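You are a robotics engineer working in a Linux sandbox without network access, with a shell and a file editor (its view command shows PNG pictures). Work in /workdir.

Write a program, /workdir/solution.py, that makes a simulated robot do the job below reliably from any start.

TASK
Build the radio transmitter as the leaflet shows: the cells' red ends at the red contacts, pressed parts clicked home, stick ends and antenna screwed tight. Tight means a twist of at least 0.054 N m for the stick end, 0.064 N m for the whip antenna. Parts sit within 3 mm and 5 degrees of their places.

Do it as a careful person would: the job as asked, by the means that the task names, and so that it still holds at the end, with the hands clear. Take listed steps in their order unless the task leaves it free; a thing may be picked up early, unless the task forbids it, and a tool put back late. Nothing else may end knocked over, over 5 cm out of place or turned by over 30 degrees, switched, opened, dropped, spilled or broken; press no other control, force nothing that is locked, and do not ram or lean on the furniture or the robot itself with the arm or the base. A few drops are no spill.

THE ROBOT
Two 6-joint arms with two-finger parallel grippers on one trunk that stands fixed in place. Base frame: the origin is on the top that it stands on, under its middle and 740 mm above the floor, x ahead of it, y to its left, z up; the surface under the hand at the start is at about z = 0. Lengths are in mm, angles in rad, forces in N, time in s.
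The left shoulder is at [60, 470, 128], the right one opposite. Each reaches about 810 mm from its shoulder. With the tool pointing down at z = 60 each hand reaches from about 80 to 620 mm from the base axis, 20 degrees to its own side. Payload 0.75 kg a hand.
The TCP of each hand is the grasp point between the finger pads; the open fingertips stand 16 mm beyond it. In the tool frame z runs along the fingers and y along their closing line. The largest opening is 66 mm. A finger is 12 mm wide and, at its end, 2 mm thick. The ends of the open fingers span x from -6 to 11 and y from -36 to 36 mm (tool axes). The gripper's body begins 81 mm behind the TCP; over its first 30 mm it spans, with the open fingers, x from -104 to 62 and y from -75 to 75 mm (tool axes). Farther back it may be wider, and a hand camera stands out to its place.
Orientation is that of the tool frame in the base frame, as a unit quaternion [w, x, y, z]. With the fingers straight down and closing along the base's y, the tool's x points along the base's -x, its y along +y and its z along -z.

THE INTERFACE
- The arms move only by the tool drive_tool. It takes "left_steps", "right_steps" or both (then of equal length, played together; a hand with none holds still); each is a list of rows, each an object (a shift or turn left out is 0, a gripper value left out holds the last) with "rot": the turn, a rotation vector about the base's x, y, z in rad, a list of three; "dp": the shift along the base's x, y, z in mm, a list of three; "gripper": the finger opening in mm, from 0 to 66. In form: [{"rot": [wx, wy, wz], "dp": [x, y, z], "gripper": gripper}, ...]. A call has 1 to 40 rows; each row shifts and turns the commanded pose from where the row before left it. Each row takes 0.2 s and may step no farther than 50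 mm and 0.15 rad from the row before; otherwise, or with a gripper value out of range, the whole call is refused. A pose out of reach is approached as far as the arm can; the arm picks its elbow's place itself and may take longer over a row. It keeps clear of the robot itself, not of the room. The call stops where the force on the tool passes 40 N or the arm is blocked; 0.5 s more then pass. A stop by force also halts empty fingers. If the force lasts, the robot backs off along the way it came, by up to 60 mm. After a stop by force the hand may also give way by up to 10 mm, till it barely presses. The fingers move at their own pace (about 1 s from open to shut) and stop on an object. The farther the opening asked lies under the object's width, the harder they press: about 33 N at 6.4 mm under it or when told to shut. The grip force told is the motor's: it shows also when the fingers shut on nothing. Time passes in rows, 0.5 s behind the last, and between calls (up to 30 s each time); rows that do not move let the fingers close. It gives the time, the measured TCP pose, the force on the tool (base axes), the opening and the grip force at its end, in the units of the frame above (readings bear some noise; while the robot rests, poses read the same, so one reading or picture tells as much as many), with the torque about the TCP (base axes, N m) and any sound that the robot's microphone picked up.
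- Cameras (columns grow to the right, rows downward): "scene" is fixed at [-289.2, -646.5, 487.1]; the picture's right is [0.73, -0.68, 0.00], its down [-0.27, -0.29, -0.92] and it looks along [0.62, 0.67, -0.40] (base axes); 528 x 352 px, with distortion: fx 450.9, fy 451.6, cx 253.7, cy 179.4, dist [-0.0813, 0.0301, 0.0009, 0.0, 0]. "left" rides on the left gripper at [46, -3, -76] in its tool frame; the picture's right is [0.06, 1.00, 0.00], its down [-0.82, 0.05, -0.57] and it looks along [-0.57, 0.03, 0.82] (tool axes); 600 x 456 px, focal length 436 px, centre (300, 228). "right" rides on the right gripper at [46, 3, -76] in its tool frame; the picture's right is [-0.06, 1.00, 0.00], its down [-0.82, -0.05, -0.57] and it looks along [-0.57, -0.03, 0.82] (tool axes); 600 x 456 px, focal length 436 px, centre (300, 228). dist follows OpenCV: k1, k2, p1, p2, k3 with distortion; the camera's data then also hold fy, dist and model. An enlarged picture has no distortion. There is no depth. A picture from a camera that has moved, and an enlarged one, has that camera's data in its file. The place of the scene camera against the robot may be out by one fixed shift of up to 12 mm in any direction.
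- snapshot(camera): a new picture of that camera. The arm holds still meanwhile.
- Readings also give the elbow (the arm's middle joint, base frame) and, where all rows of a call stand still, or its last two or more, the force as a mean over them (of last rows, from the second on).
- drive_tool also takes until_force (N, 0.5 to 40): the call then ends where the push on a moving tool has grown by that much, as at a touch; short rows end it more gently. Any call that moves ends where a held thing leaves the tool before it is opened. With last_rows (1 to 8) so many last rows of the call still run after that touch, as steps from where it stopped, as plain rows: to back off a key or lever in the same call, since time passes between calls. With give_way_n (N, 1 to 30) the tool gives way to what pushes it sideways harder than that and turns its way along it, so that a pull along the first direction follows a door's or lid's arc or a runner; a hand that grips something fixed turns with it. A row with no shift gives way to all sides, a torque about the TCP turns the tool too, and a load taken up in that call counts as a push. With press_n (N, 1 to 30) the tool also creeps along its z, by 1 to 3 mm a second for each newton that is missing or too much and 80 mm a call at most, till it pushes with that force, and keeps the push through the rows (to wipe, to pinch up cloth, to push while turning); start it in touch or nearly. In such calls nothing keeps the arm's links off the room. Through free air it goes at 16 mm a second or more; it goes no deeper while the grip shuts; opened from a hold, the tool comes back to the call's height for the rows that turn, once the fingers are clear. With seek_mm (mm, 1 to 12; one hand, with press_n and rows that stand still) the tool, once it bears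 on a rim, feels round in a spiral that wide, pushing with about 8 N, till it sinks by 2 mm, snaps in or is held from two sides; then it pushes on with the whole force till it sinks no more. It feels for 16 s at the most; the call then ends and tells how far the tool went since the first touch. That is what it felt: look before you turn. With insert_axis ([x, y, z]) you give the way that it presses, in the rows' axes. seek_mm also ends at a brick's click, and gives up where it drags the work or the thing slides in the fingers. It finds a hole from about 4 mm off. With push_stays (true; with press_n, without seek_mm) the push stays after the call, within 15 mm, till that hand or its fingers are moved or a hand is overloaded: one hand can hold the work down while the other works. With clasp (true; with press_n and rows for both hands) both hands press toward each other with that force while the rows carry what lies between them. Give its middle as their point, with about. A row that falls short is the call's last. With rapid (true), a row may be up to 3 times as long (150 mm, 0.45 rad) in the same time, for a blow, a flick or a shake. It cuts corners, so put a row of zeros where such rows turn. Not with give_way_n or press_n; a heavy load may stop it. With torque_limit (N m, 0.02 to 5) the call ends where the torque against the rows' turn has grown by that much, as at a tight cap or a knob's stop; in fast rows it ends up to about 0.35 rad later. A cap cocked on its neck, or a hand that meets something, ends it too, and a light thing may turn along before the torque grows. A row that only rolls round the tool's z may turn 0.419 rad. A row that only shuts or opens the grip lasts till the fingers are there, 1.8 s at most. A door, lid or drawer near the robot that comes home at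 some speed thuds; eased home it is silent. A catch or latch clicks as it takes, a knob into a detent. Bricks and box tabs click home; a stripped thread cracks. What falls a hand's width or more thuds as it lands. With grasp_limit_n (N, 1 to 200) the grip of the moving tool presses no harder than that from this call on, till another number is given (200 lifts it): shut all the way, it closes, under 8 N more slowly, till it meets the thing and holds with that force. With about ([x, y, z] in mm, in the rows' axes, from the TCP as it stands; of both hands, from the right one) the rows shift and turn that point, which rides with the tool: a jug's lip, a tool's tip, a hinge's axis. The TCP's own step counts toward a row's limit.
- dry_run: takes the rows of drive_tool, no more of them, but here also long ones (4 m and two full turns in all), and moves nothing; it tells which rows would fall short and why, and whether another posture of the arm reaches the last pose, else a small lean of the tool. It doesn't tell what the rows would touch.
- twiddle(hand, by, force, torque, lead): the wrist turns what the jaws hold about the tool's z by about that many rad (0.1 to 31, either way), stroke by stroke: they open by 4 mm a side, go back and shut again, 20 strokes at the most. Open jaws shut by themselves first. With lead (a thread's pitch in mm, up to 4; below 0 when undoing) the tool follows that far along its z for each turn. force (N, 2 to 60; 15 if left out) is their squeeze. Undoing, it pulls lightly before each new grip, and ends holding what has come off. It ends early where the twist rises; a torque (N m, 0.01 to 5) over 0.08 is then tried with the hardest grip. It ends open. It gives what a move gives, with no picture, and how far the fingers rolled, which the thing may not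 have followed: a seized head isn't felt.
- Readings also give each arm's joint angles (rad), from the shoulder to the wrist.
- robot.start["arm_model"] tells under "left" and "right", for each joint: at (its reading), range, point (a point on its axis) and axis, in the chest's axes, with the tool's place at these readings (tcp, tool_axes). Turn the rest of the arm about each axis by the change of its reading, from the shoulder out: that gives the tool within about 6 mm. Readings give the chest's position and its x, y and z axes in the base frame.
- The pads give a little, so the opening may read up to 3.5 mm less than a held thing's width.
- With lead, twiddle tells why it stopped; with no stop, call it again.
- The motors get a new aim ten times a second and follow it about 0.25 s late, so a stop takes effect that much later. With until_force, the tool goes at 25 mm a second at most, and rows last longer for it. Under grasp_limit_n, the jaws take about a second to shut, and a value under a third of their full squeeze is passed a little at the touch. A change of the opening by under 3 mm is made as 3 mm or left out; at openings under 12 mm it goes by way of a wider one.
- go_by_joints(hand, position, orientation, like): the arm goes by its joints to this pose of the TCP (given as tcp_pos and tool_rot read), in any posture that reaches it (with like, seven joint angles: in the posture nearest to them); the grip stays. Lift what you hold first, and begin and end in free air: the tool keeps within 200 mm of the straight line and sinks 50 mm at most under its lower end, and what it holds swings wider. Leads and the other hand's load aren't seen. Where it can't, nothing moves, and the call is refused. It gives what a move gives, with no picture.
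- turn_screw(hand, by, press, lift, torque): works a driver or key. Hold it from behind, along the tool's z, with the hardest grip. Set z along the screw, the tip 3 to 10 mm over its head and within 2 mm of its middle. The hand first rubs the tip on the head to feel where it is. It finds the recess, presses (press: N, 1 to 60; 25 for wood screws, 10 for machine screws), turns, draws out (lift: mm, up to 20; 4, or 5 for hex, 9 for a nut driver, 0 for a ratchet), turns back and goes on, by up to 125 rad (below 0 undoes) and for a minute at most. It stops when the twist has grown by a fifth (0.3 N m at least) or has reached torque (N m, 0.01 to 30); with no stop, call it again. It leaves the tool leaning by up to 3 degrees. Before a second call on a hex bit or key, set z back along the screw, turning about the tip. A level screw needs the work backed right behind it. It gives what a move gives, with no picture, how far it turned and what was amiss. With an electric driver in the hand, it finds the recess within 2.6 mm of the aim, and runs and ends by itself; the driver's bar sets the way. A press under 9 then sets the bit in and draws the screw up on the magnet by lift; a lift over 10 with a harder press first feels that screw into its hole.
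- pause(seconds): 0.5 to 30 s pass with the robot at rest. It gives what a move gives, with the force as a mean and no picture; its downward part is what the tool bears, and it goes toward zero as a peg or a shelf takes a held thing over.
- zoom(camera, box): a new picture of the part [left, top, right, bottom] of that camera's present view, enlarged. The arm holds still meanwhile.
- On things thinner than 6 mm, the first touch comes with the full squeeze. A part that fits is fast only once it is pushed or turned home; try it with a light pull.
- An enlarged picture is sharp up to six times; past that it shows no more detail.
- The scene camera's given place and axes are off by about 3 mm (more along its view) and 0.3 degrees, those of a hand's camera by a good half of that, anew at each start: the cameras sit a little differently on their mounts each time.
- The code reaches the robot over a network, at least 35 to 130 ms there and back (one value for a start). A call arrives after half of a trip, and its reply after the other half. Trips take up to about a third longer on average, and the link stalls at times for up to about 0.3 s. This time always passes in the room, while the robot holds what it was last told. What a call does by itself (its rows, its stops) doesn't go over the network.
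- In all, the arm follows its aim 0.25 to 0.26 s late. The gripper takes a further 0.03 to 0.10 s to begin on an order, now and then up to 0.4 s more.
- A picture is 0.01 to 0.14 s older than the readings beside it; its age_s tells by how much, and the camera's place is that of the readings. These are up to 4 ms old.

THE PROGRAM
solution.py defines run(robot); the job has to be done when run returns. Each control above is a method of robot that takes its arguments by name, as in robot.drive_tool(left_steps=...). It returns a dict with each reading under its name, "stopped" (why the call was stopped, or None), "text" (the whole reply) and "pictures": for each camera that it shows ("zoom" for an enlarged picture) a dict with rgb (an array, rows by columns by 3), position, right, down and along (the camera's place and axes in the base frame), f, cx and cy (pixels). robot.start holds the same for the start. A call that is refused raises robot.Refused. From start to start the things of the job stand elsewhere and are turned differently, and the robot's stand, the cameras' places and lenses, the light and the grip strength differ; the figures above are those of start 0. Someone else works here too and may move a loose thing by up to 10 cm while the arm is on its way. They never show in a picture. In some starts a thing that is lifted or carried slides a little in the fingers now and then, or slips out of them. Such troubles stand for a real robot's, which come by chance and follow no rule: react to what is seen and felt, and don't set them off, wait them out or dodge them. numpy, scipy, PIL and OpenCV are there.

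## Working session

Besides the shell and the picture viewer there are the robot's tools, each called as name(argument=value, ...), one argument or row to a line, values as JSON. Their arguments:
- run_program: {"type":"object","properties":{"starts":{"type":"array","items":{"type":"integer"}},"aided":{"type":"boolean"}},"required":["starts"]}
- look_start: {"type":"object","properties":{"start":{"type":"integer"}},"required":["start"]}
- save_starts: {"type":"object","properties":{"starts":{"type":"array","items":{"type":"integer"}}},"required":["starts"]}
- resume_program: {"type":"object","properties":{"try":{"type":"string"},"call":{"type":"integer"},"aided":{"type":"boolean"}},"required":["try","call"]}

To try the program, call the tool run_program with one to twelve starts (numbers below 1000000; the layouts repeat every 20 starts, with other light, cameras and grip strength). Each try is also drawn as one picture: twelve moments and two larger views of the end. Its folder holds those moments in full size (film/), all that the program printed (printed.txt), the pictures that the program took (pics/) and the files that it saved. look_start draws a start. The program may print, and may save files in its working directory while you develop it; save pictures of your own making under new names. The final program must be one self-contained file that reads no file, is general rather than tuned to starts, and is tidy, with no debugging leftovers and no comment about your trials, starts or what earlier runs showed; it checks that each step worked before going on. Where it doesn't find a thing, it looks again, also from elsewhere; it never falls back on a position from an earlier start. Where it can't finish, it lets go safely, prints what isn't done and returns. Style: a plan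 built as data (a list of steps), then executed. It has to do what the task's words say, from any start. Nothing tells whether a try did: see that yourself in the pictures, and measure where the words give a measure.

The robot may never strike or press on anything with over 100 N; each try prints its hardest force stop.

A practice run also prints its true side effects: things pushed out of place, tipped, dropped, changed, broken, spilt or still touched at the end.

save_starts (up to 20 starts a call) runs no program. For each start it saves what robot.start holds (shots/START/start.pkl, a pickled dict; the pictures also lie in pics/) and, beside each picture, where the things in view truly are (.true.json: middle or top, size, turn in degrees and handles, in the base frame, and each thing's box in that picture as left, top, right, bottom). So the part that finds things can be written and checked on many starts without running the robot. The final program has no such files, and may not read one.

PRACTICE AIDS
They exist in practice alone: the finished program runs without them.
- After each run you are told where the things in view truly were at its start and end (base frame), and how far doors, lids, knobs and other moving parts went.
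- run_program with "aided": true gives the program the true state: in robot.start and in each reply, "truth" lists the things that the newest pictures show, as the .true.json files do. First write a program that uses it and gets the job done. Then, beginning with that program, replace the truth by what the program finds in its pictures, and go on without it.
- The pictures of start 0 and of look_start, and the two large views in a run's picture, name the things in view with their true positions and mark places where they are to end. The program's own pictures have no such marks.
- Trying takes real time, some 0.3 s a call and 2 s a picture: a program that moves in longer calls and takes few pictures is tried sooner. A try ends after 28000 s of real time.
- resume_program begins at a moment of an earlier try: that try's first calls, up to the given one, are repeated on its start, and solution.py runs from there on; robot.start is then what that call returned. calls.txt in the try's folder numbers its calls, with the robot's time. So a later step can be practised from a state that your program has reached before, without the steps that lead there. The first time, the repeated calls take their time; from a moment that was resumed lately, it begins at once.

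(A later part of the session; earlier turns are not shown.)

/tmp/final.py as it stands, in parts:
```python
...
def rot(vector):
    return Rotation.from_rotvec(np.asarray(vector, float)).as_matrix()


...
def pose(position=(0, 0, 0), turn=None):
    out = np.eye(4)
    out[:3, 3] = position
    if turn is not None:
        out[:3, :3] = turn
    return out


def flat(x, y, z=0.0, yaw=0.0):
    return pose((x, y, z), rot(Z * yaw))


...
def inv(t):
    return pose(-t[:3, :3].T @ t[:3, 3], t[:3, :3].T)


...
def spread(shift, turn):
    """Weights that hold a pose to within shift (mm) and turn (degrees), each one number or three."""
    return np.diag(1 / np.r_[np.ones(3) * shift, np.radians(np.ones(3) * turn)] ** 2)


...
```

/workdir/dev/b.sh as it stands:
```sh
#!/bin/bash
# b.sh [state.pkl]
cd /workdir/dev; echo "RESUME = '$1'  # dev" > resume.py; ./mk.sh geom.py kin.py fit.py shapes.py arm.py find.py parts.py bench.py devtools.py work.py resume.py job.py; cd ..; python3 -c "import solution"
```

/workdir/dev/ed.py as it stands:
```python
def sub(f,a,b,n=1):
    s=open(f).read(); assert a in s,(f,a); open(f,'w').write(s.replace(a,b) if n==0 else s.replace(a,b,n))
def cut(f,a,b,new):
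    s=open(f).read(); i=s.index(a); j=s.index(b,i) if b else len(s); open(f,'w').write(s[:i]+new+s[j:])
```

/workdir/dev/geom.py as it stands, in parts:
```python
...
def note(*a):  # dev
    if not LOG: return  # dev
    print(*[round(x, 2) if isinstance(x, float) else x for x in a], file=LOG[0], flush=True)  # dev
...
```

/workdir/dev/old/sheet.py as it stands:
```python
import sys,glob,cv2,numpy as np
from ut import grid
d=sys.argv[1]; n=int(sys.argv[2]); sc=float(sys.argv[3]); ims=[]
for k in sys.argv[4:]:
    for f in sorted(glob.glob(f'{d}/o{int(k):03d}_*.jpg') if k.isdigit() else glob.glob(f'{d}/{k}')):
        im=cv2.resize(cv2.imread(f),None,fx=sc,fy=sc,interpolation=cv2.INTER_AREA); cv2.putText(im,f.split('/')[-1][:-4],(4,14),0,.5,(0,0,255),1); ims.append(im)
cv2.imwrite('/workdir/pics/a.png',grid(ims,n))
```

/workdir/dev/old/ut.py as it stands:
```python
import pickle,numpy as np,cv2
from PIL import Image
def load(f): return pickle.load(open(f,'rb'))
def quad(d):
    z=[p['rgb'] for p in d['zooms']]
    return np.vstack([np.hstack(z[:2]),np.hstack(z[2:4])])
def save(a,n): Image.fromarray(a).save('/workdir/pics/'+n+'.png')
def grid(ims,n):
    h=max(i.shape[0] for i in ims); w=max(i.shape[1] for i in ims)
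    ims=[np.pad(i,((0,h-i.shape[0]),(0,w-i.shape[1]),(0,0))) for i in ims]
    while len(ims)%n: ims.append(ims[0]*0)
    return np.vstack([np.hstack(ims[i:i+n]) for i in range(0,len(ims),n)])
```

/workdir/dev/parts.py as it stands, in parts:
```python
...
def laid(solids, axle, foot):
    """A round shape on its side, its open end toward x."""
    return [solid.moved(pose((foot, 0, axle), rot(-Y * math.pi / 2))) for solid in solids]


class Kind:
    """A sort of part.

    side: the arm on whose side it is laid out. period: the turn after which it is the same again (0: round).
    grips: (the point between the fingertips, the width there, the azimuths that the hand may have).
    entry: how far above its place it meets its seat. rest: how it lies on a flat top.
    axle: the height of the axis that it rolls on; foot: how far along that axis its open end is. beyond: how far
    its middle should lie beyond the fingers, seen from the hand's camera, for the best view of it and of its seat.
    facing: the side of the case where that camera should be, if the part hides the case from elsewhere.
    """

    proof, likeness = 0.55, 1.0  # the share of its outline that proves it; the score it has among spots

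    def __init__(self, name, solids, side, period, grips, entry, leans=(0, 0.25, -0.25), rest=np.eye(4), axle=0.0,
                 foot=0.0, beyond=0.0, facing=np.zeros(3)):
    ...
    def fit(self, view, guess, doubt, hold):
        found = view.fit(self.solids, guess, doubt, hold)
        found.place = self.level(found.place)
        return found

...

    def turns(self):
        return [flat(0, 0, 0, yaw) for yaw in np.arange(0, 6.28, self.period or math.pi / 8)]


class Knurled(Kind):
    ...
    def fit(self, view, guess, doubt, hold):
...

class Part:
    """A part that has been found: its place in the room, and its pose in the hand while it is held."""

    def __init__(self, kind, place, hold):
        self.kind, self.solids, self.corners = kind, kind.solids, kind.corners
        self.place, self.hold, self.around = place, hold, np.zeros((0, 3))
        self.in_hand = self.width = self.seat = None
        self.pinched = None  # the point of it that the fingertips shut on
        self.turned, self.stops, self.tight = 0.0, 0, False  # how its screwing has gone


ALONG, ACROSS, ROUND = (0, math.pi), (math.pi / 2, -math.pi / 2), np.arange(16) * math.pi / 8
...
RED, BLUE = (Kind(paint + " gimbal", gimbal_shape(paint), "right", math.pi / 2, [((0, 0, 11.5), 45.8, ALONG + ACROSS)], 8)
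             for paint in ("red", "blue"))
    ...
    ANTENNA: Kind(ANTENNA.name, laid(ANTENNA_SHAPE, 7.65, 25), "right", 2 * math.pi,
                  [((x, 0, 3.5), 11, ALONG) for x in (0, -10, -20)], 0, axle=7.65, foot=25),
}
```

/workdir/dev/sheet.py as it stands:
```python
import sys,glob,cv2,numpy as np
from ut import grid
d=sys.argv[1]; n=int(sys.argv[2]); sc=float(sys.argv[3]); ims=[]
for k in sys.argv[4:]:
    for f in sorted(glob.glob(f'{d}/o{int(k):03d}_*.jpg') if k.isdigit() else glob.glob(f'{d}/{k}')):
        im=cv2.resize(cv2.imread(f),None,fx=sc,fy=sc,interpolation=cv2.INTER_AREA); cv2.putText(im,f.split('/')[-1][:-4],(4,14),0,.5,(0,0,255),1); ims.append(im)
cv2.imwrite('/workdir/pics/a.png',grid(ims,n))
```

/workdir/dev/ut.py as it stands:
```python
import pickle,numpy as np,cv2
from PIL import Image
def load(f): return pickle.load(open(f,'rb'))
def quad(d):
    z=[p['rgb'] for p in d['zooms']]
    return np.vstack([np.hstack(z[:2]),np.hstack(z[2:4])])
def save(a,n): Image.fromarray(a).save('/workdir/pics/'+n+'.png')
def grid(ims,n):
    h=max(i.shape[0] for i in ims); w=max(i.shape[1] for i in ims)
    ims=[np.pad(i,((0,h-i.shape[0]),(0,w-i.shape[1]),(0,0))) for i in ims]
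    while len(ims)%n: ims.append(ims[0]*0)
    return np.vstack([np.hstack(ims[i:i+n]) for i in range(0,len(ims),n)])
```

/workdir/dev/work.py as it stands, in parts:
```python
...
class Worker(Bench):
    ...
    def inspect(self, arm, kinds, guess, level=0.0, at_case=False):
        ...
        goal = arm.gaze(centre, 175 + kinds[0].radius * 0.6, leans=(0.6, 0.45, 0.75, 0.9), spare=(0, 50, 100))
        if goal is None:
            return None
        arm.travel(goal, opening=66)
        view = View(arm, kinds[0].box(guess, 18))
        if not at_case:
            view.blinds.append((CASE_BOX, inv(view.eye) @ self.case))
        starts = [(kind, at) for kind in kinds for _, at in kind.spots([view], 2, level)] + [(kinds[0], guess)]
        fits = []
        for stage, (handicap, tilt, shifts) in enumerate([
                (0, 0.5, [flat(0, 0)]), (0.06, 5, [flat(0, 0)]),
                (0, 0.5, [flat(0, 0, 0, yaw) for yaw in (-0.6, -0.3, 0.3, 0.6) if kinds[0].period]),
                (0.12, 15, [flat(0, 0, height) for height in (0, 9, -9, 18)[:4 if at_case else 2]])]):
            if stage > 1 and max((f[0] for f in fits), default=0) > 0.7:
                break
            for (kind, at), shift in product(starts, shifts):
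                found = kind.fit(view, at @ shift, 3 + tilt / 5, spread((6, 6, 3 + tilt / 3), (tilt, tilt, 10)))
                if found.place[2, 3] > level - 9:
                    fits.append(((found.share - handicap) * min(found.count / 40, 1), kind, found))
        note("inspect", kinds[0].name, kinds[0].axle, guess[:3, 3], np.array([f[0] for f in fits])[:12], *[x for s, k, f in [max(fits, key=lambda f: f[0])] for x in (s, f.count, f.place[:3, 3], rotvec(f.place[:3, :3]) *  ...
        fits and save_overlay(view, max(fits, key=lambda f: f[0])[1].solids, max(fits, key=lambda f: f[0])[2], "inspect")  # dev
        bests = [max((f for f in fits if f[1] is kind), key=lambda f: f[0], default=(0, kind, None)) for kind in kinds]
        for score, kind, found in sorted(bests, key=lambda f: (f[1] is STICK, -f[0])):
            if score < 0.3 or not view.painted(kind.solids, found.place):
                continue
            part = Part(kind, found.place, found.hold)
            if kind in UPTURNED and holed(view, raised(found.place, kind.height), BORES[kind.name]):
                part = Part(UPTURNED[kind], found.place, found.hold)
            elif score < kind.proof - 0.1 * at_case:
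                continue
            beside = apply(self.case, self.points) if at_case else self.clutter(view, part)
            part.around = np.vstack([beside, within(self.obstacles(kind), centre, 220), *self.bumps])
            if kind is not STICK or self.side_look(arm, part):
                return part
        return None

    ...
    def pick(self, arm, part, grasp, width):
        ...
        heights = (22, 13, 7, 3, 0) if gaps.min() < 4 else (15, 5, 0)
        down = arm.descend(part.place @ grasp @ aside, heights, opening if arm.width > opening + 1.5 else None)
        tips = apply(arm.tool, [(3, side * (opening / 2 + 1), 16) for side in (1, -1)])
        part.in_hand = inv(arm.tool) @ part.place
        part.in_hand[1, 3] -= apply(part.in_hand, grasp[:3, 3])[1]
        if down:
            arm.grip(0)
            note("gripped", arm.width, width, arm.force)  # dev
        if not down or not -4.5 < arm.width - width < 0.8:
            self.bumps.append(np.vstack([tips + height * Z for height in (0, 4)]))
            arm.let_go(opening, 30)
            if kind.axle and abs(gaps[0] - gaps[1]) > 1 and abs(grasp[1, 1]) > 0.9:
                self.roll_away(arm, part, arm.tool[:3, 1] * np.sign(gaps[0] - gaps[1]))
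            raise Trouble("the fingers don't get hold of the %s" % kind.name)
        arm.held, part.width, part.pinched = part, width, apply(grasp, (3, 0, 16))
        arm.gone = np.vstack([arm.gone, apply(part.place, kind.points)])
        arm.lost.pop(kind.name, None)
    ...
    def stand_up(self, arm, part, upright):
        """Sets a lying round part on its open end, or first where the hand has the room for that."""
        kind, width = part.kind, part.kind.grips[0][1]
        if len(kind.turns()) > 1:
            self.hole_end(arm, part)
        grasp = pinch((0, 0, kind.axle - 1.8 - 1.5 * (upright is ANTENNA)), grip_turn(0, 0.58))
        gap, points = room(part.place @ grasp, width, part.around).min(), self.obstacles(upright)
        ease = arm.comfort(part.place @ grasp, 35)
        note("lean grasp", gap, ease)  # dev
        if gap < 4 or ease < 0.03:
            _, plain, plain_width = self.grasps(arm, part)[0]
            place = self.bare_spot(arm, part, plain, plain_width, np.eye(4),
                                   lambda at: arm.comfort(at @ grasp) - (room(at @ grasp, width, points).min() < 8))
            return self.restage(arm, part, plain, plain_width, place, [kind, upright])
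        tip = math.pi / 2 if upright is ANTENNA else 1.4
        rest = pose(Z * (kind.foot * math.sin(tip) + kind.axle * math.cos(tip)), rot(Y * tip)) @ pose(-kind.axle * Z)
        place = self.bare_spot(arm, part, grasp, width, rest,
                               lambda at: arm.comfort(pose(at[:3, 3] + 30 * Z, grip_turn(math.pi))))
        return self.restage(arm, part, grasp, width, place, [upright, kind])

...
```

View /workdir/pics/a.png

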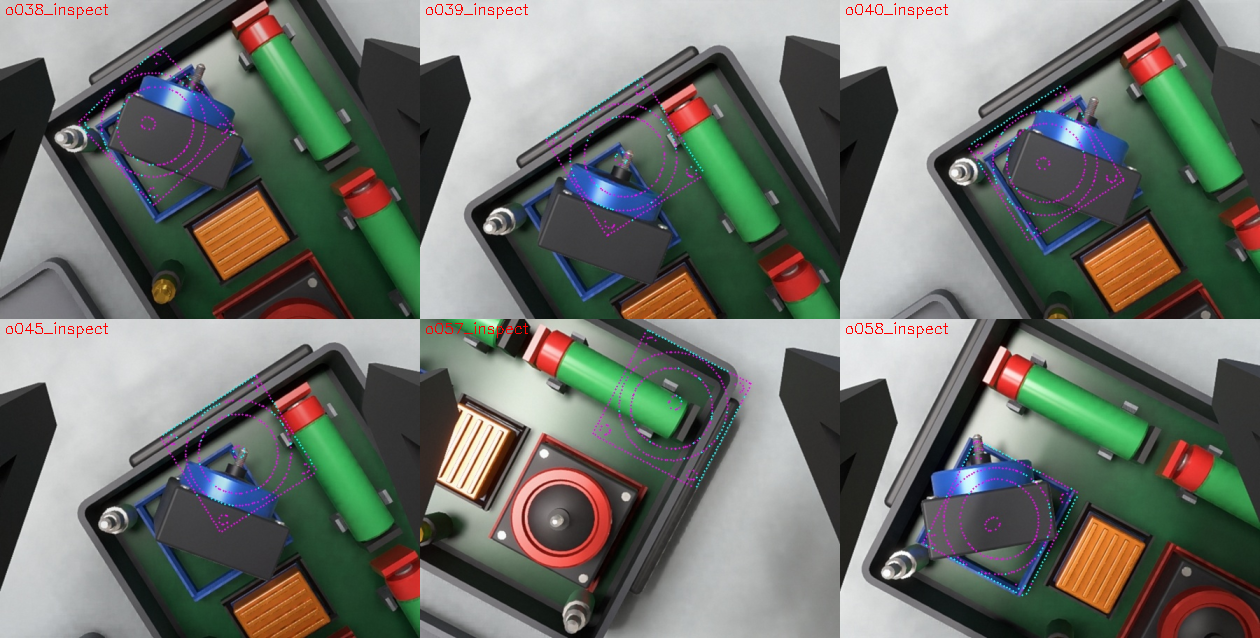

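```bash
cd /workdir/dev; python3 - <<'P'
from ed import *
sub('parts.py','''                  [((x, 0, 3.5), 11, ALONG) for x in (0, -10, -20)], 0, axle=7.65, foot=25),
''','''                  [((x, 0, 3.5), 11, ALONG) for x in (0, -10, -20)], 0, axle=7.65, foot=25),
    **{kind: Kind(kind.name, laid(kind.solids, 22.9, 10.4), "right", 2 * math.pi,
                  [((0, 0, z), 45.8, ALONG) for z in (21, 30)], 0, axle=22.9, foot=10.4) for kind in (RED, BLUE)},
''')
sub('parts.py','"""A round shape on its side, its open end toward x."""','"""A shape on its side, its foot toward x."""')
sub('work.py','"""Sets a lying round part on its open end, or first where the hand has the room for that."""','"""Sets a lying part on its foot, or first where the hand has the room for that."""')
sub('parts.py','axle: the height of the axis that it rolls on; foot: how far along that axis its open end is. beyond: how far','axle: the height of its axis, if it lies on its side; foot: how far along that axis its foot is. beyond: how far')
P
sed -n 288,312p ../runs/055_start105/calls.txt; ./b.sh /workdir/runs/055_start105/state_7.pkl
```

```text
288 333.4 s snapshot
289 333.6 s zoom
290 335.8 s drive_tool
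291 337.6 s drive_tool
292 337.7 s zoom
293 339.5 s drive_tool
294 340.6 s drive_tool
295 340.7 s zoom
296 341.6 s drive_tool
297 342.4 s drive_tool
298 343.1 s drive_tool
299 344.8 s drive_tool
300 346.2 s drive_tool
301 347.6 s drive_tool
302 349.5 s drive_tool
303 350.5 s drive_tool
304 352.1 s drive_tool
305 352.2 s snapshot
306 354.2 s drive_tool
307 354.3 s snapshot
308 356.9 s drive_tool
309 356.9 s zoom
310 358.9 s drive_tool
311 359.0 s zoom
312 360.9 s drive_tool
```

resume_program(
  try="055_start105",
  call=305,
)

```text
start 105: the program ran to its end; ended at 1008 s after 429 calls; force stops 0; side effects: none; picture: runs/056_start105/film.png
truly, at the start (base frame, mm): transmitter case middle [286.0, 13.0, 22.0], turned 88.0 degrees; red gimbal middle [240.0, -171.0, 28.0], turned 101.0 degrees; blue gimbal middle [313.0, -167.0, 28.0], turned 108.0 degrees; face plate middle [354.0, 318.0, 19.0], turned 95.0 degrees; screen middle [191.0, 285.0, 12.0], turned -118.0 degrees; radio module middle [268.0, 182.0, 14.0], turned 3.0 degrees; stick end middle [252.0, -268.0, 12.0], turned 120.0 degrees; trim knob middle [383.0, -209.0, 13.0], turned 41.0 degrees; round cell middle [170.0, -202.0, 9.0], turned -180.0 degrees; stick end middle [300.0, -285.0, 12.0], turned -114.0 degrees; trim knob middle [168.0, -336.0, 8.0], turned 150.0 degrees; round cell middle [170.0, -281.0, 9.0], turned -164.0 degrees; whip antenna middle [399.0, -174.0, 40.0], turned 0.0 degrees; transmitter leaflet middle [562.0, 17.0, 133.0], turned -87.0 degrees; face plate tray middle [280.0, 256.0, 7.0], turned -84.0 degrees; gimbal tray middle [319.0, -244.0, 8.0], turned 0.0 degrees
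truly, at the end (base frame, mm): transmitter case middle [242.0, -30.0, 22.0], turned 179.0 degrees; red gimbal middle [292.0, -51.0, 28.0], turned 89.0 degrees; blue gimbal middle [184.0, -40.0, 33.0], turned -143.0 degrees; face plate middle [354.0, 319.0, 19.0], turned 94.0 degrees; screen middle [191.0, 288.0, 12.0], turned -118.0 degrees; radio module middle [242.0, -46.0, 15.0], turned -1.0 degrees; stick end middle [250.0, -266.0, 11.0], turned 133.0 degrees; trim knob middle [383.0, -209.0, 13.0], turned 41.0 degrees; round cell middle [284.0, 7.0, 20.0], turned 178.0 degrees; stick end middle [298.0, -286.0, 11.0], turned -149.0 degrees; trim knob middle [168.0, -336.0, 8.0], turned 150.0 degrees; round cell middle [200.0, 8.0, 19.0], turned 179.0 degrees; whip antenna middle [399.0, -174.0, 40.0], turned 0.0 degrees; face plate tray middle [280.0, 258.0, 7.0], turned -85.0 degrees; gimbal tray middle [319.0, -244.0, 8.0], turned 0.0 degrees
blue gimbal: the fingers don't get hold of the blue gimbal
blue gimbal: the blue gimbal has moved
blue gimbal: the fingers don't get hold of the blue gimbal
blue gimbal: the blue gimbal is not to be seen
blue gimbal: the blue gimbal is not to be seen
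blue gimbal: the blue gimbal is not to be seen
not done: blue gimbal, face plate, screen, first trim knob, second trim knob, first stick end, second stick end, whip antenna
```

```bash
cd /workdir; grep -v "^ *pic" runs/056_start105/log.txt | sed 's/np.float64//g; s/array//g' | cut -c1-260 | head -75
```

```text
===== blue gimbal real 0 cpu 0 sim 0 MB 208
STATE 7 call 0
candidates 0.0 [((0.41), 0.0, ([ 315., -163.])), ((0.52), 22.9, ([ 293., -134.])), ((0.45), 22.9, ([ 298., -166.]))]
inspect blue gimbal 22.9 [ 293.44 -134.04    3.  ] [ 0.07  0.01  0.01  0.    0.05  0.03 -0.   -0.    0.    0.    0.01  0.  ] 0.07 18 [ 363.13 -131.95    2.94] [  0.01   0.01 -88.48]
inspect blue gimbal 22.9 [ 297.75 -165.9     3.  ] [ 0.13  0.07  0.    0.08  0.07 -0.    0.    0.    0.01  0.    0.    0.01] 0.13 24 [ 359.33 -138.56    2.8 ] [  0.     0.   -89.37]
inspect blue gimbal 0.0 [ 315.32 -163.07    3.  ] [ 0.02  0.    0.13  0.    0.01 -0.    0.09 -0.    0.01  0.02  0.01  0.01] 0.13 26 [ 338.58 -140.82    2.97] [  0.    0.  -89.3]
case? right 0.52 0.69 300 [241.96 -27.9    0.12] 179.73
candidates 12.0 [((0.28), 0.0, ([207., -36.])), ((0.27), 0.0, ([172., -21.])), ((0.26), 0.0, ([184., -48.])), ((0.48), 22.9, ([202., -38.])), ((0.46), 22.9, ([184., -50.])), ((0.44), 22.9, ([294., -72.]))]
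inspect blue gimbal 22.9 [202.33 -37.99  15.  ] [0.49 0.31 0.25 0.18 0.32 0.49 0.24 0.19 0.12 0.27 0.23 0.23] 0.49 62 [195.88 -41.82  13.36] [ -0.02  -0.04 -53.35]
   painted [0.75 0.98]
lean grasp 16.0 -1.12
spot 0.83 [ 384. -432.    0.]
hover [7. 7.] 0.63 165 [-4.8  -3.49 -4.25 -0.24 -0.17 -0.53] [191.08 -45.31   9.11] [ -0.16  -0.31 -53.88]
   down 15 [ 1.31 -1.14  0.59 -0.29 -0.03 -0.16] [0.8 0.5 2.3] 0.0
   down 5 [ 0.13 -0.23 -0.08 -0.28 -0.   -0.39] [1.2 0.3 3.5] 0.8
   down 0 [ 0.07  0.38  0.36 -0.24  0.02 -0.45] [1.  1.3 3.2] 0.5
gripped 46.8 45.8 [-0.4 -0.9  4. ]
TROUBLE blue gimbal the fingers don't get hold of the blue gimbal 
case? right 0.48 0.71 305 [240.92 -28.73   0.05] -179.93
candidates 0.0 [((0.25), 0.0, ([ 117., -442.])), ((0.23), 0.0, ([ 128., -451.])), ((0.37), 22.9, ([ 127., -441.])), ((0.34), 22.9, ([ 143., -451.]))]
inspect blue gimbal 22.9 [ 126.89 -440.76    3.  ] [ 0.06  0.04  0.06  0.14  0.    0.05  0.01  0.04  0.07 -0.    0.    0.02] 0.14 40 [ 138.31 -457.11    3.47] [0.  0.  0.7]
inspect blue gimbal 22.9 [ 143.39 -451.26    3.  ] [ 0.12  0.15  0.16  0.01  0.01  0.09  0.1   0.11  0.   -0.    0.    0.  ] 0.16 47 [ 141.01 -468.78   -0.87] [0.   0.02 0.86]
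inspect blue gimbal 0.0 [ 117.29 -442.26    3.  ] [ 0.07  0.01  0.11  0.1   0.01  0.04 -0.    0.08  0.07 -0.    0.01  0.02] 0.16 35 [ 140.84 -478.23    2.44] [  -9.7    -0.08 -178.82]
inspect blue gimbal 0.0 [ 127.79 -451.26    3.  ] [ 0.07  0.14  0.13  0.11  0.01  0.03  0.06  0.09  0.07 -0.01  0.02  0.08] 0.14 40 [ 138.65 -459.39    3.32] [-0.    0.01  0.71]
case? right 0.49 0.68 293 [241.01 -28.57   0.38] -179.97
candidates 12.0 [((0.29), 0.0, ([206., -37.])), ((0.28), 0.0, ([173., -22.])), ((0.28), 0.0, ([183., -49.])), ((0.47), 22.9, ([183., -51.])), ((0.47), 22.9, ([209., -36.])), ((0.44), 22.9, ([294., -73.]))]
inspect blue gimbal 22.9 [183.44 -50.9   15.  ] [0.42 0.36 0.25 0.07 0.3  0.34 0.32 0.2  0.02 0.27 0.07 0.07] 0.42 55 [195.06 -42.53  13.41] [ -0.03  -0.07 -52.34]
   painted [0.74 0.98]
inspect blue gimbal 22.9 [208.94 -35.9   15.  ] [0.37 0.39 0.26 0.16 0.07 0.34 0.39 0.22 0.09 0.12 0.15 0.07] 0.39 59 [183.99 -52.83  13.33] [ -0.68  -1.42 -51.51]
   painted [0.62 0.97]
inspect blue gimbal 22.9 [294.44 -73.4   15.  ] [0.15 0.4  0.29 0.23 0.04 0.1  0.32 0.25 0.16 0.03 0.03 0.05] 0.4 43 [303.19 -51.2   15.43] [   0.03    0.   -179.96]
   painted [0.67 0.  ]
inspect blue gimbal 0.0 [205.79 -36.72  15.  ] [0.19 0.19 0.38 0.38 0.12 0.08 0.17 0.33 0.33 0.08 0.14 0.13] 0.38 50 [198.62 -40.08  13.98] [ -0.01  -0.02 -52.89]
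   painted [0.6  0.97]
inspect blue gimbal 0.0 [172.79 -21.72  15.  ] [0.1  0.25 0.38 0.41 0.17 0.11 0.18 0.32 0.31 0.13 0.1  0.07] 0.41 52 [194.84 -41.77  14.93] [ -0.01  -0.02 -50.41]
   painted [0.85 0.95]
inspect blue gimbal 0.0 [183.29 -48.72  15.  ] [0.23 0.08 0.41 0.18 0.11 0.21 0.05 0.43 0.1  0.12 0.15 0.15] 0.43 62 [195.25 -44.31  14.38] [ -0.82  -1.65 -52.88]
   painted [0.72 0.99]
candidates 0.0 [((0.23), 0.0, ([ 103., -431.])), ((0.22), 0.0, ([  88., -421.])), ((0.21), 0.0, ([ 100., -419.])), ((0.34), 22.9, ([  99., -421.])), ((0.3), 22.9, ([ 168., -455.])), ((0.3), 22.9, ([  68., -412.]))]
inspect blue gimbal 22.9 [  99.32 -420.61    3.  ] [ 0.12  0.09  0.01  0.03  0.    0.09  0.06 -0.01 -0.   -0.    0.    0.  ] 0.12 23 [ 142.02 -463.72    3.11] [  -0.02   -0.   -179.45]
inspect blue gimbal 22.9 [ 168.32 -455.11    3.  ] [ 0.    0.04  0.04  0.01  0.   -0.    0.03  0.08  0.04 -0.    0.01  0.  ] 0.08 35 [ 143.07 -466.67    2.48] [0.1  4.04 0.7 ]
inspect blue gimbal 22.9 [  67.82 -411.61    3.  ] [ 0.12  0.2   0.05  0.07  0.    0.09  0.33  0.02  0.03 -0.    0.01  0.01] 0.33 36 [ 124.87 -411.86    2.8 ] [   6.29    2.66 -134.05]
   painted [1. 0.]
inspect blue gimbal 0.0 [ 103.29 -431.12    3.  ] [ 0.06  0.03  0.11  0.23  0.    0.02  0.    0.07  0.13 -0.01  0.01  0.08] 0.23 33 [ 143.25 -448.53    3.21] [  -0.04   -0.   -179.35]
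inspect blue gimbal 0.0 [  88.29 -420.62    3.  ] [ 0.07  0.    0.12  0.11  0.    0.03 -0.01  0.07  0.07 -0.    0.02  0.01] 0.15 35 [ 126.94 -422.84    2.72] [  -7.04   -2.97 -134.17]
inspect blue gimbal 0.0 [ 100.29 -419.12    3.  ] [ 0.05  0.06  0.05  0.13  0.    0.03  0.03  0.1   0.09 -0.01  0.02  0.02] 0.13 26 [  83.26 -385.6     3.  ] [ -0.    -0.   -89.35]
case? right 0.51 0.72 312 [241.02 -28.9   -0.04] -179.96
candidates 12.0 [((0.22), 0.0, ([166., -55.])), ((0.22), 0.0, ([166.,   6.])), ((0.2), 0.0, ([173.,  23.])), ((0.43), 22.9, ([267., -74.])), ((0.43), 22.9, ([189.,  18.])), ((0.42), 22.9, ([175.,   6.]))]
inspect blue gimbal 22.9 [266.52 -73.78  15.  ] [0.15 0.35 0.13 0.04 0.05 0.16 0.28 0.1  0.02 0.02 0.06 0.05] 0.35 46 [294.72 -79.7   15.4 ] [-0.01  0.01 90.12]
   painted [0.9 0. ]
inspect blue gimbal 22.9 [188.52  17.72  15.  ] [0.1  0.06 0.23 0.06 0.04 0.16 0.05 0.2  0.05 0.03 0.14 0.16] 0.23 52 [179.9  -18.    15.38] [-0.    0.03  0.12]
inspect blue gimbal 22.9 [175.02   5.72  15.  ] [0.28 0.15 0.2  0.1  0.25 0.29 0.09 0.14 0.14 0.32 0.08 0.17] 0.32 48 [172.28   8.06  15.62] [ 0.    3.32 -0.06]
   painted [0.   0.71]
inspect blue gimbal 0.0 [165.97 -55.02  15.  ] [0.28 0.09 0.23 0.35 0.11 0.21 0.05 0.34 0.48 0.04 0.15 0.15] 0.48 88 [191.08 -47.78  12.49] [ -1.2   -2.44 -52.46]
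   painted [0.89 1.  ]
lean grasp 3.67 -1.15
spot 0.84 [ 276. -180.    0.]
hover [7. 7.] 0.38 103 [ 0.05  0.52 -1.31  0.44  0.34 -0.25] [191.13 -47.26  11.17] [ -0.95  -1.93 -52.71]
TROUBLE blue gimbal the blue gimbal has moved 
case? right 0.49 0.7 301 [240.78 -28.74   0.05] -179.96
candidates 0.0 [((0.19), 0.0, ([ 409., -181.])), ((0.17), 0.0, ([ 394., -182.])), ((0.28), 22.9, ([ 60., -31.])), ((0.27), 22.9, ([ 398., -169.]))]
inspect blue gimbal 22.9 [ 60.05 -31.05   3.  ] [ 0.01  0.01  0.04  0.07  0.    0.01  0.01  0.02  0.03 -0.    0.01  0.01] 0.07 24 [ 24.62 -19.39   2.79] [ 0.03  0.   61.45]
inspect blue gimbal 22.9 [ 397.86 -168.55    3.  ] [ 0.21  0.01  0.18  0.02  0.    0.17 -0.    0.11 -0.   -0.    0.01  0.01] 0.21 32 [ 400.79 -141.59    3.03] [ -0.    -0.   -89.28]
inspect blue gimbal 0.0 [ 409.15 -180.84    3.  ] [0.24 0.19 0.06 0.12 0.04 0.16 0.12 0.03 0.09 0.02 0.05 0.04] 0.24 58 [ 412.09 -150.44    2.65] [-0.01  0.01  0.68]
inspect blue gimbal 0.0 [ 394.15 -182.34    3.  ] [ 0.03  0.17  0.06  0.01  0.01  0.01  0.1   0.03 -0.   -0.    0.01  0.03] 0.17 41 [ 411.09 -184.29    2.94] [ 0.   -0.    0.64]
case? right 0.5 0.71 311 [240.82 -28.88  -0.08] -179.93
candidates 12.0 [((0.23), 0.0, ([167., -57.])), ((0.21), 0.0, ([169., -77.])), ((0.2), 0.0, ([172.,  22.])), ((0.41), 22.9, ([294.,  18.])), ((0.41), 22.9, ([271.,  18.])), ((0.38), 22.9, ([247.,  18.]))]
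inspect blue gimbal 22.9 [293.86  18.08  15.  ] [0.11 0.25 0.04 0.23 0.09 0.08 0.24 0.02 0.18 0.06 0.04 0.04] 0.25 39 [320.88  11.14  15.1 ] [  -0.01   -0.   -179.77]
inspect blue gimbal 22.9 [271.36  18.08  15.  ] [0.09 0.13 0.12 0.06 0.04 0.07 0.1  0.09 0.04 0.02 0.01 0.02] 0.53 41 [293.56  -9.18  27.29] [-0.56  0.56 89.85]
   painted [0.62 0.  ]
inspect blue gimbal 22.9 [247.36  18.08  15.  ] [0.05 0.   0.12 0.07 0.01 0.07 0.   0.03 0.04 0.   0.02 0.04] 0.53 33 [284.8   -7.9   33.83] [ 0.83 -0.82 90.2 ]
   painted [0.64 0.  ]
inspect blue gimbal 0.0 [167.15 -57.38  15.  ] [0.07 0.24 0.2  0.14 0.08 0.02 0.19 0.24 0.09 0.05 0.13 0.06] 0.24 59 [170.81 -21.86  14.86] [ 0.   -0.04  0.1 ]
inspect blue gimbal 0.0 [168.65 -76.88  15.  ] [0.12 0.19 0.25 0.42 0.07 0.06 0.14 0.23 0.5  0.03 0.09 0.07] 0.51 69 [190.81 -46.1    8.1 ] [ -0.27  -0.54 -52.64]
   painted [0.99 0.86]
```

```bash
cd /workdir/dev; python3 sheet.py ../runs/056_start105 2 0.9 4 5 10 11; ls ../runs/056_start105/o0{0,1}* | head -20
```

```text
../runs/056_start105/o001_inspect.jpg
../runs/056_start105/o002_inspect.jpg
../runs/056_start105/o003_inspect.jpg
../runs/056_start105/o004_inspect.jpg
../runs/056_start105/o005_hover.jpg
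../runs/056_start105/o006_inspect.jpg
../runs/056_start105/o007_inspect.jpg
../runs/056_start105/o008_inspect.jpg
../runs/056_start105/o009_inspect.jpg
../runs/056_start105/o010_inspect.jpg
../runs/056_start105/o011_inspect.jpg
../runs/056_start105/o012_inspect.jpg
../runs/056_start105/o013_inspect.jpg
../runs/056_start105/o014_inspect.jpg
../runs/056_start105/o015_inspect.jpg
../runs/056_start105/o016_inspect.jpg
../runs/056_start105/o017_inspect.jpg
../runs/056_start105/o018_inspect.jpg
../runs/056_start105/o019_inspect.jpg
```

View /workdir/pics/a.png

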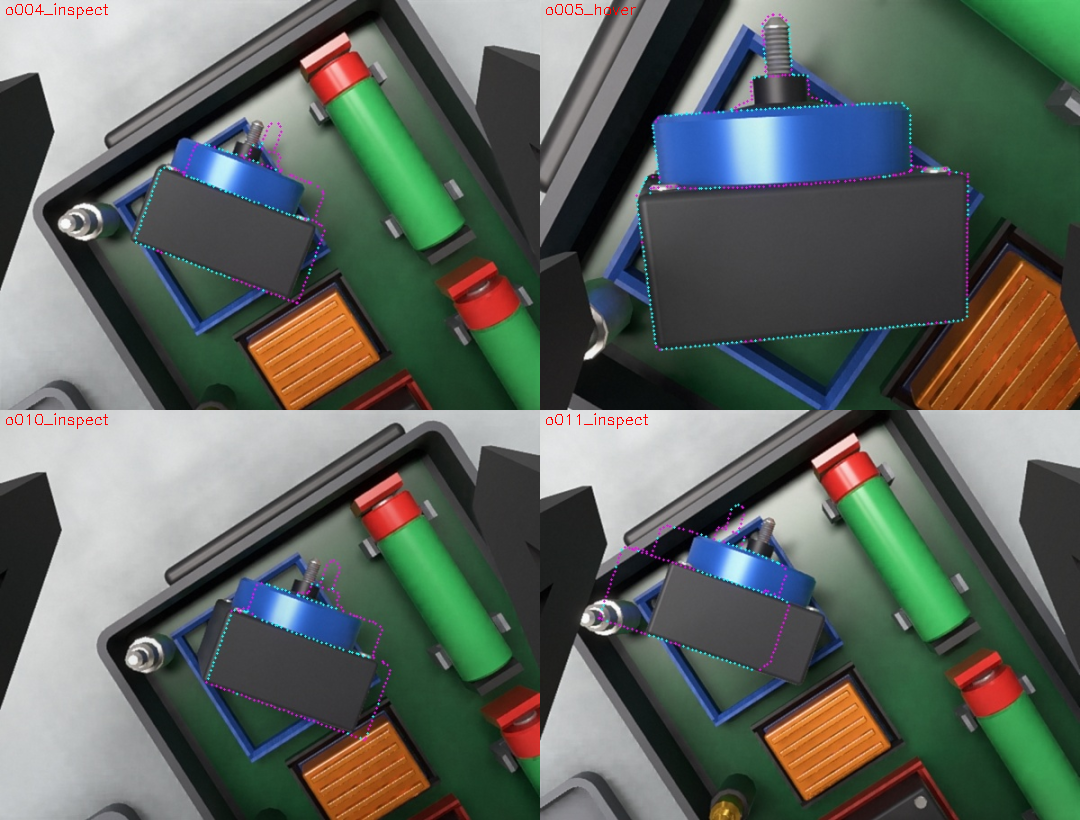

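```bash
cd /workdir/dev; python3 - <<'P'
from ed import *
sub('parts.py','''    **{kind: Kind(kind.name, laid(kind.solids, 22.9, 10.4), "right", 2 * math.pi,
                  [((0, 0, z), 45.8, ALONG) for z in (21, 30)], 0, axle=22.9, foot=10.4) for kind in (RED, BLUE)},
''','''    **{kind: Toppled(kind.name, laid(kind.solids, 22.9, 10.4), "right", 2 * math.pi,
                     [((0, 0, z), 45.8, ALONG) for z in (21, 30)], 0, axle=22.9, foot=10.4) for kind in (RED, BLUE)},
''')
sub('parts.py','''class Part:
''','''class Toppled(Kind):
    """A square part on its side, where a fall may leave it."""

    likeness = 2.0

    def level(self, place):
        return place


class Part:
''')
cut('work.py','        fits = []\n        for stage, (handicap','        note("inspect"','''        fits = []

        def best():
            return max(fits, key=lambda f: f[0], default=(0, None, None))

        def try_fit(kind, at, handicap, tilt):
            found = kind.fit(view, at, 3 + tilt / 5, spread((6, 6, 3 + tilt / 3), (tilt, tilt, 10)))
            if found.place[2, 3] > level - 9:
                fits.append(((found.share - handicap) * min(found.count / 40, 1), kind, found))

        for stage, (handicap, tilt, shifts) in enumerate([
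                (0, 0.5, [flat(0, 0)]), (0.06, 5, [flat(0, 0)]),
                (0, 0.5, [flat(0, 0, 0, yaw) for yaw in (-0.6, -0.3, 0.3, 0.6) if kinds[0].period]),
                (0.12, 15, [flat(0, 0, height) for height in (0, 9, -9, 18)[:4 if at_case else 2]])]):
            if stage > 1 and best()[0] > 0.7:
                break
            for (kind, at), shift in product(starts, shifts):
                try_fit(kind, at @ shift, handicap, tilt)
        for _ in range(2):
            score, kind, found = best()
            if 0.25 < score < 0.6 and kind.radius > 15:
                for at in kind.jogs(found.place):
                    try_fit(kind, at, 0.08, 12)
''')
sub('parts.py','''    def turns(self):
''','''    def jogs(self, place):
        """Places close to one, shifted and tipped about the part's middle."""
        middle = pose(self.corners.mean(0))
        for way, shift, tip in product((X, Y), (-5, 0, 5), (-0.22, 0, 0.22)):
            yield place @ middle @ pose(shift * way, rot(tip * np.cross(Z, way))) @ inv(middle)

    def turns(self):
''')
sub('work.py','not -4.5 < arm.width - width < 0.8:','not -4.5 < arm.width - width < max(0.8, 0.04 * width):')
P
./b.sh /workdir/runs/055_start105/state_7.pkl
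```

```text
(no output)
```

resume_program(
  try="055_start105",
  call=305,
)

```text
start 105: the program ran to its end; ended at 1096 s after 614 calls; force stops 0; side effects: none; picture: runs/057_start105/film.png
truly, at the start (base frame, mm): transmitter case middle [286.0, 13.0, 22.0], turned 88.0 degrees; red gimbal middle [240.0, -171.0, 28.0], turned 101.0 degrees; blue gimbal middle [313.0, -167.0, 28.0], turned 108.0 degrees; face plate middle [354.0, 318.0, 19.0], turned 95.0 degrees; screen middle [191.0, 285.0, 12.0], turned -118.0 degrees; radio module middle [268.0, 182.0, 14.0], turned 3.0 degrees; stick end middle [252.0, -268.0, 12.0], turned 120.0 degrees; trim knob middle [383.0, -209.0, 13.0], turned 41.0 degrees; round cell middle [170.0, -202.0, 9.0], turned -180.0 degrees; stick end middle [300.0, -285.0, 12.0], turned -114.0 degrees; trim knob middle [168.0, -336.0, 8.0], turned 150.0 degrees; round cell middle [170.0, -281.0, 9.0], turned -164.0 degrees; whip antenna middle [399.0, -174.0, 40.0], turned 0.0 degrees; transmitter leaflet middle [562.0, 17.0, 133.0], turned -87.0 degrees; face plate tray middle [280.0, 256.0, 7.0], turned -84.0 degrees; gimbal tray middle [319.0, -244.0, 8.0], turned 0.0 degrees
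truly, at the end (base frame, mm): transmitter case middle [243.0, -32.0, 22.0], turned 179.0 degrees; red gimbal middle [293.0, -53.0, 28.0], turned 88.0 degrees; blue gimbal middle [192.0, -51.0, 28.0], turned 180.0 degrees; face plate middle [243.0, -32.0, 36.0], turned 179.0 degrees; screen middle [243.0, 4.0, 39.0], turned -1.0 degrees; stick end middle [293.0, -53.0, 52.0], turned -114.0 degrees; trim knob middle [316.0, -88.0, 43.0], turned 131.0 degrees; stick end middle [192.0, -51.0, 52.0], turned -22.0 degrees; trim knob middle [168.0, -85.0, 43.0], turned 89.0 degrees; whip antenna middle [242.0, -86.0, 71.0], turned -77.0 degrees; face plate tray middle [279.0, 258.0, 7.0], turned -85.0 degrees; gimbal tray middle [316.0, -248.0, 8.0], turned 0.0 degrees
the transmitter is built
```

```bash
cd /workdir; awk '/===== blue gimbal/,/===== face plate/' runs/057_start105/log.txt | grep -v -E "^ *(pic|press |down)" | sed 's/np.float64//g; s/array//g' | cut -c1-230 | head -50; dev/S.sh 055 | grep -E "^##|^screen|^radio|!!" | cut -c1-330 | grep -v "not to be seen"
```

```text
===== blue gimbal real 0 cpu 0 sim 0 MB 208
STATE 7 call 0
candidates 0.0 [((0.41), 0.0, ([ 315., -163.])), ((0.26), 22.9, ([ 293., -134.])), ((0.23), 22.9, ([ 298., -166.]))]
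inspect blue gimbal 0.0 [ 315.32 -163.07    3.  ] [ 0.    0.    0.    0.   -0.   -0.   -0.   -0.    0.01  0.    0.01  0.02] 0.02 10 [ 390.79 -177.6     3.14] [ 0.01  0.   34.98]
inspect blue gimbal 22.9 [ 293.44 -134.04    3.  ] [ 0.09  0.    0.04  0.    0.06 -0.    0.02 -0.    0.    0.    0.    0.  ] 0.09 16 [ 367.46 -136.65    2.86] [  0.01  -0.01 -89.4 ]
inspect blue gimbal 22.9 [ 297.75 -165.9     3.  ] [ 0.    0.08  0.    0.   -0.    0.07 -0.   -0.    0.    0.    0.    0.  ] 0.08 18 [ 349.64 -138.99    2.96] [  0.     0.   -89.35]
case? right 0.51 0.71 309 [242.18 -27.77   0.24] 179.67
candidates 12.0 [((0.27), 0.0, ([206., -37.])), ((0.27), 0.0, ([173., -21.])), ((0.26), 0.0, ([185., -48.])), ((0.24), 22.9, ([183., -50.])), ((0.23), 22.9, ([203., -38.])), ((0.22), 22.9, ([294., -72.]))]
inspect blue gimbal 0.0 [205.72 -37.17  15.  ] [0.19 0.12 0.21 0.35 0.1  0.19 0.09 0.22 0.3  0.06 0.08 0.24] 0.63 87 [187.57 -49.87  13.72] [-14.89   5.   -53.48]
   painted [0.99 0.85]
lean grasp 16.0 -1.08
spot 0.83 [ 384. -432.    0.]
hover [7. 7.] 0.49 137 [-1.26  0.96 -1.27  1.03 -0.05 -0.51] [186.31 -48.91  12.46] [-13.9    5.5  -53.93]
gripped 45.4 45.8 [-1.4 -3.5  1.9]
   SAID right stopped in row 9 (right hand): the force on the tool changed by as much as was asked; the commanded pose now lies on the row's line, as far along as t
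set down [-0.6  -1.04  0.81 -0.07  0.11 -0.2 ] [-3.  -0.3 -0.9] stopped in row 9 (right hand): the force on the tool changed by as much as was asked; the commanded pose now lies on the row's line, as far along as the tool got
inspect blue gimbal 22.9 [ 383.36 -433.04    0.  ] [ 0.85  0.    0.06  0.02  0.86  0.8  -0.    0.03 -0.    0.79] 0.86 113 [ 383.49 -433.44   -1.27] [ 0.03 -0.02 44.09]
   painted [1.   0.95]
lean grasp 16.0 0.18
spot 0.99 [ 392.64 -429.15   10.25]
hover [7. 7.] 0.75 162 [ 0.23  0.78 -0.37 -0.28  0.06  0.06] [ 383.72 -432.65   -1.64] [-0.22  0.15 44.15]
gripped 44.9 45.8 [-1.7 -0.6  3.6]
   SAID right stopped in row 9 (right hand): the force on the tool changed by as much as was asked; the commanded pose now lies on the row's line, as far along as t
set down [ 0.32  0.   -0.46  0.55 -0.26  0.16] [ 3.1  0.3 -0.7] stopped in row 9 (right hand): the force on the tool changed by as much as was asked; the commanded pose now lies on the row's line, as far along as the tool got
inspect blue gimbal 0.0 [ 384.36 -449.87    0.  ] [ 0.9   0.01  0.05  0.04  0.9   0.84 -0.    0.06  0.02  0.84] 0.9 236 [ 383.25 -451.92   -1.85] [  -0.27    0.07 -113.25]
   painted [0.85 1.  ]
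choose 0.32 45.8 [ 1.05  0.   27.74] [ 0.97  0.   -0.25] [-1.  0.  0.] pick alone 0.35
hover [7. 7.] 0.91 325 [ 0.16  0.87  0.03 -0.36  0.11  0.04] [ 383.41 -451.05   -1.82] [  -0.6    -0.22 -113.22]
gripped 44.9 45.8 [-1.6  1.9  3.4]
in hand 0.79 340 [-1.33 -0.31 -0.69 -0.12 -0.34 -0.32] [ 4.92 -0.34 25.91] 44.9
sight [0.75] 331 [-0.49  0.48 -0.29 -0.03  0.07 -0.02]
in hand 0.67 287 [ 0.04 -0.01 -0.07  0.01  0.   -0.02] [ 4.95 -0.35 25.84] 44.9
sight [0.74] 417 [-0.66  0.15  0.1   0.3  -0.04 -0.05]
   aim [ -0.75   1.02 -12.46   0.44  -0.15  -0.13]
pressed -0.12 []
sight [0.71] 340 [ 0.09 -0.04  0.02  0.1   0.03 -0.  ]
set 0.73 292 [ 0.39 -0.13 -0.86  0.26 -0.26  0.28]
===== face plate real 166 cpu 10 sim 452.1 MB 310
## /workdir/runs/055_start105
second cell r194 c14 s158.2 MB 284: I(0.99 @171,-280,-2) C(0.29/0.36) H(7. 7.|0.93) <right stopped in row 4 (right hand): the held thing left the tool; the commanded pose is now the measured> !!second cell the cell slipped out of the fingers!! I(1.0 @135,-281,-1) C(0.26/0.28) H(7. 7.|0.99) h0.86 h0.78 P0.04* set0.71(0.6,0°) 
radio module r293 c24 s232.7 MB 290: I(0.78 @265,184,4) C(0.33/0.35) H(7. 7.|0.99) h0.94 h0.97 P-1.25* set0.95(1.2,0°) 
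blue gimbal r422 c32 s333.4 MB 304: I(0.85 @313,-165,4) C(0.33/0.35) H(7. 7.|0.82) <right stopped in row 6 (right hand): the held thing left the tool; the commanded pose is now the measured> !!blue gimbal the blue gimbal slipped out of the fingers!! I(0.21 @183,-48,14) I(0.24 @172,-21,19) I(0.22 @183,-50,14) I(0.09 @138,-442,3) 
## /workdir/runs/055_start106
radio module r277 c20 s222.0 MB 282: I(0.76 @280,198,4) C(0.33/0.36) H(7. 7.|0.99) h0.94 h0.98 P4.23 h0.93 h0.95 P-1.05* set0.85(1.2,0°) 
screen r574 c39 s436.2 MB 328: I(0.91 @236,325,4) C(0.36/0.36) H(4. 4.|0.95) h0.77 h0.79 P-1.39* set0.68(0.8,2°) 
second trim knob r688 c44 s520.3 MB 328: I(0.83 @166,-361,1) {holed -0.01} C(0.15/0.19) H(7. 7.|0.83) h0.72 h0.71 P5.4 h0.74 h0.66 P6.46 !!second trim knob the trim knob doesn't enter its seat!! h0.69 h0.69 P-1.16* set0.72(0.6,1°) 
## /workdir/runs/055_start107
radio module r251 c18 s197.8 MB 283: I(0.67 @210,225,5) C(0.37/0.36) H(7. 7.|0.98) h0.94 h0.97 P-0.73* set0.84(1.5,1°) 
screen r514 c36 s390.8 MB 327: I(1.0 @186,317,6) C(0.37/0.35) H(7. 7.|1.0) h0.92 h0.78 P-0.53* set0.95(0.9,1°) 
## /workdir/runs/055_start108
second cell r197 c14 s167.2 MB 283: I(0.99 @106,-267,-2) C(0.09/0.12) H(7. 7.|0.94) <right right hand out of reach, approached as far as the arm can: row 1 (row 1: the arm would meet the rob> h0.75 !!second cell the cell has slid too far in the fingers!! {spot 0.68 [384. -432. 0.]} I(0.99 @381,-435,-2) C(0.27/0.36) H(7. 7.|0.99)
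radio module r319 c26 s263.6 MB 290: I(0.99 @222,199,5) C(0.37/0.36) H(7. 4.72|0.98) h0.93 h0.98 P-0.73* set0.8(1.2,0°) 
screen r572 c43 s451.5 MB 327: I(1.0 @204,317,7) C(0.41/0.34) H(4. 4.|0.98) h0.95 h0.93 P-0.32* set0.85(1.0,1°) 
## /workdir/runs/055_start109
radio module r323 c22 s262.7 MB 283: I(0.96 @179,241,5) C(0.36/0.36) H(7. 7.|0.93) h0.94 h0.72 P-1.0* set0.81(0.8,1°) 
blue gimbal r454 c30 s362.2 MB 304: I(0.88 @387,-240,7) C(0.28/0.28) H(7. 7.|0.0) !!blue gimbal the blue gimbal has moved!! I(0.87 @353,-166,6) C(0.29/0.34) H(5.77 7.|0.83) h0.65 h0.69 P-0.96 set0.66(1.0,0°) 
screen r636 c41 s495.9 MB 328: I(1.0 @202,303,6) C(0.38/0.36) H(4. 4.|0.9) h0.89 h0.85 P-1.02* set0.78(1.1,0°) 
## /workdir/runs/055_start110
radio module r403 c30 s333.9 MB 294: {case ease 7.3 [244.27 -7.42 0.93] 89.81} I(0.89 @177,181,4) C(0.38/0.31) H(7. 7.|0.82) h0.98 h0.9[-0.78, -0.1, 3.83, 0.54, 0.68, 0.19] P-1.45* set0.81(1.2,1°) 
screen r681 c48 s543.0 MB 330: {case ease 5.4 [243.23 -3.45 -0.55] 89.81} I(1.0 @180,309,6) C(0.4/0.33) H(4. 4.|1.0) h0.94 h0.85 P-1.06* set0.8(0.4,1°) 
## /workdir/runs/055_start111
radio module r248 c19 s201.2 MB 283: I(0.8 @270,283,1) C(0.36/0.35) H(7. 6.53|0.97) h0.72 h0.84[1.49, 0.93, -4.48, -0.96, -0.06, -0.32] P7.96 h0.94[-1.43, -0.92, 4.94, 0.92, 2.45, 0.24] h0.7 h0.74 h0.7 h0.93 h1.0 P-2.35* set0.94(1.0,1°) 
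screen r554 c38 s418.7 MB 328: I(0.99 @272,368,2) C(0.38/0.35) H(3.9 4.|0.99) h0.97 h0.95 P-1.11* set0.86(0.8,1°) 
## /workdir/runs/055_start112
radio module r319 c24 s264.4 MB 284: I(0.97 @293,260,3) C(0.36/0.35) H(7. 7.|0.97) h0.93 h0.94 P-0.81* set0.88(0.8,1°) 
screen r592 c41 s469.5 MB 329: I(0.96 @286,354,4) C(0.36/0.36) H(4. 4.|0.98) h0.96 h0.93 P-0.49* set0.85(1.0,1°) 
## /workdir/runs/055_start113
radio module r235 c18 s198.9 MB 284: I(0.78 @211,216,4) C(0.35/0.36) H(7. 7.|0.97) h0.96 h1.0 P-0.59* set0.94(0.9,1°) 
screen r482 c35 s395.9 MB 328: I(0.97 @193,324,6) C(0.33/0.29) H(4. 4.|0.99) h0.93 h0.81 h0.8 h0.81 P-0.93* set0.84(0.8,1°) 
## /workdir/runs/055_start121
radio module r283 c21 s241.5 MB 283: I(0.97 @210,189,4) C(0.38/0.36) H(7. 7.|0.99) h0.96 h0.96 P-1.1* set0.92(1.0,0°) 
screen r531 c38 s436.3 MB 328: I(1.0 @188,296,5) C(0.42/0.36) H(4. 4.|0.99) h0.97 h0.93 P-0.47* set0.91(1.5,0°) 
```

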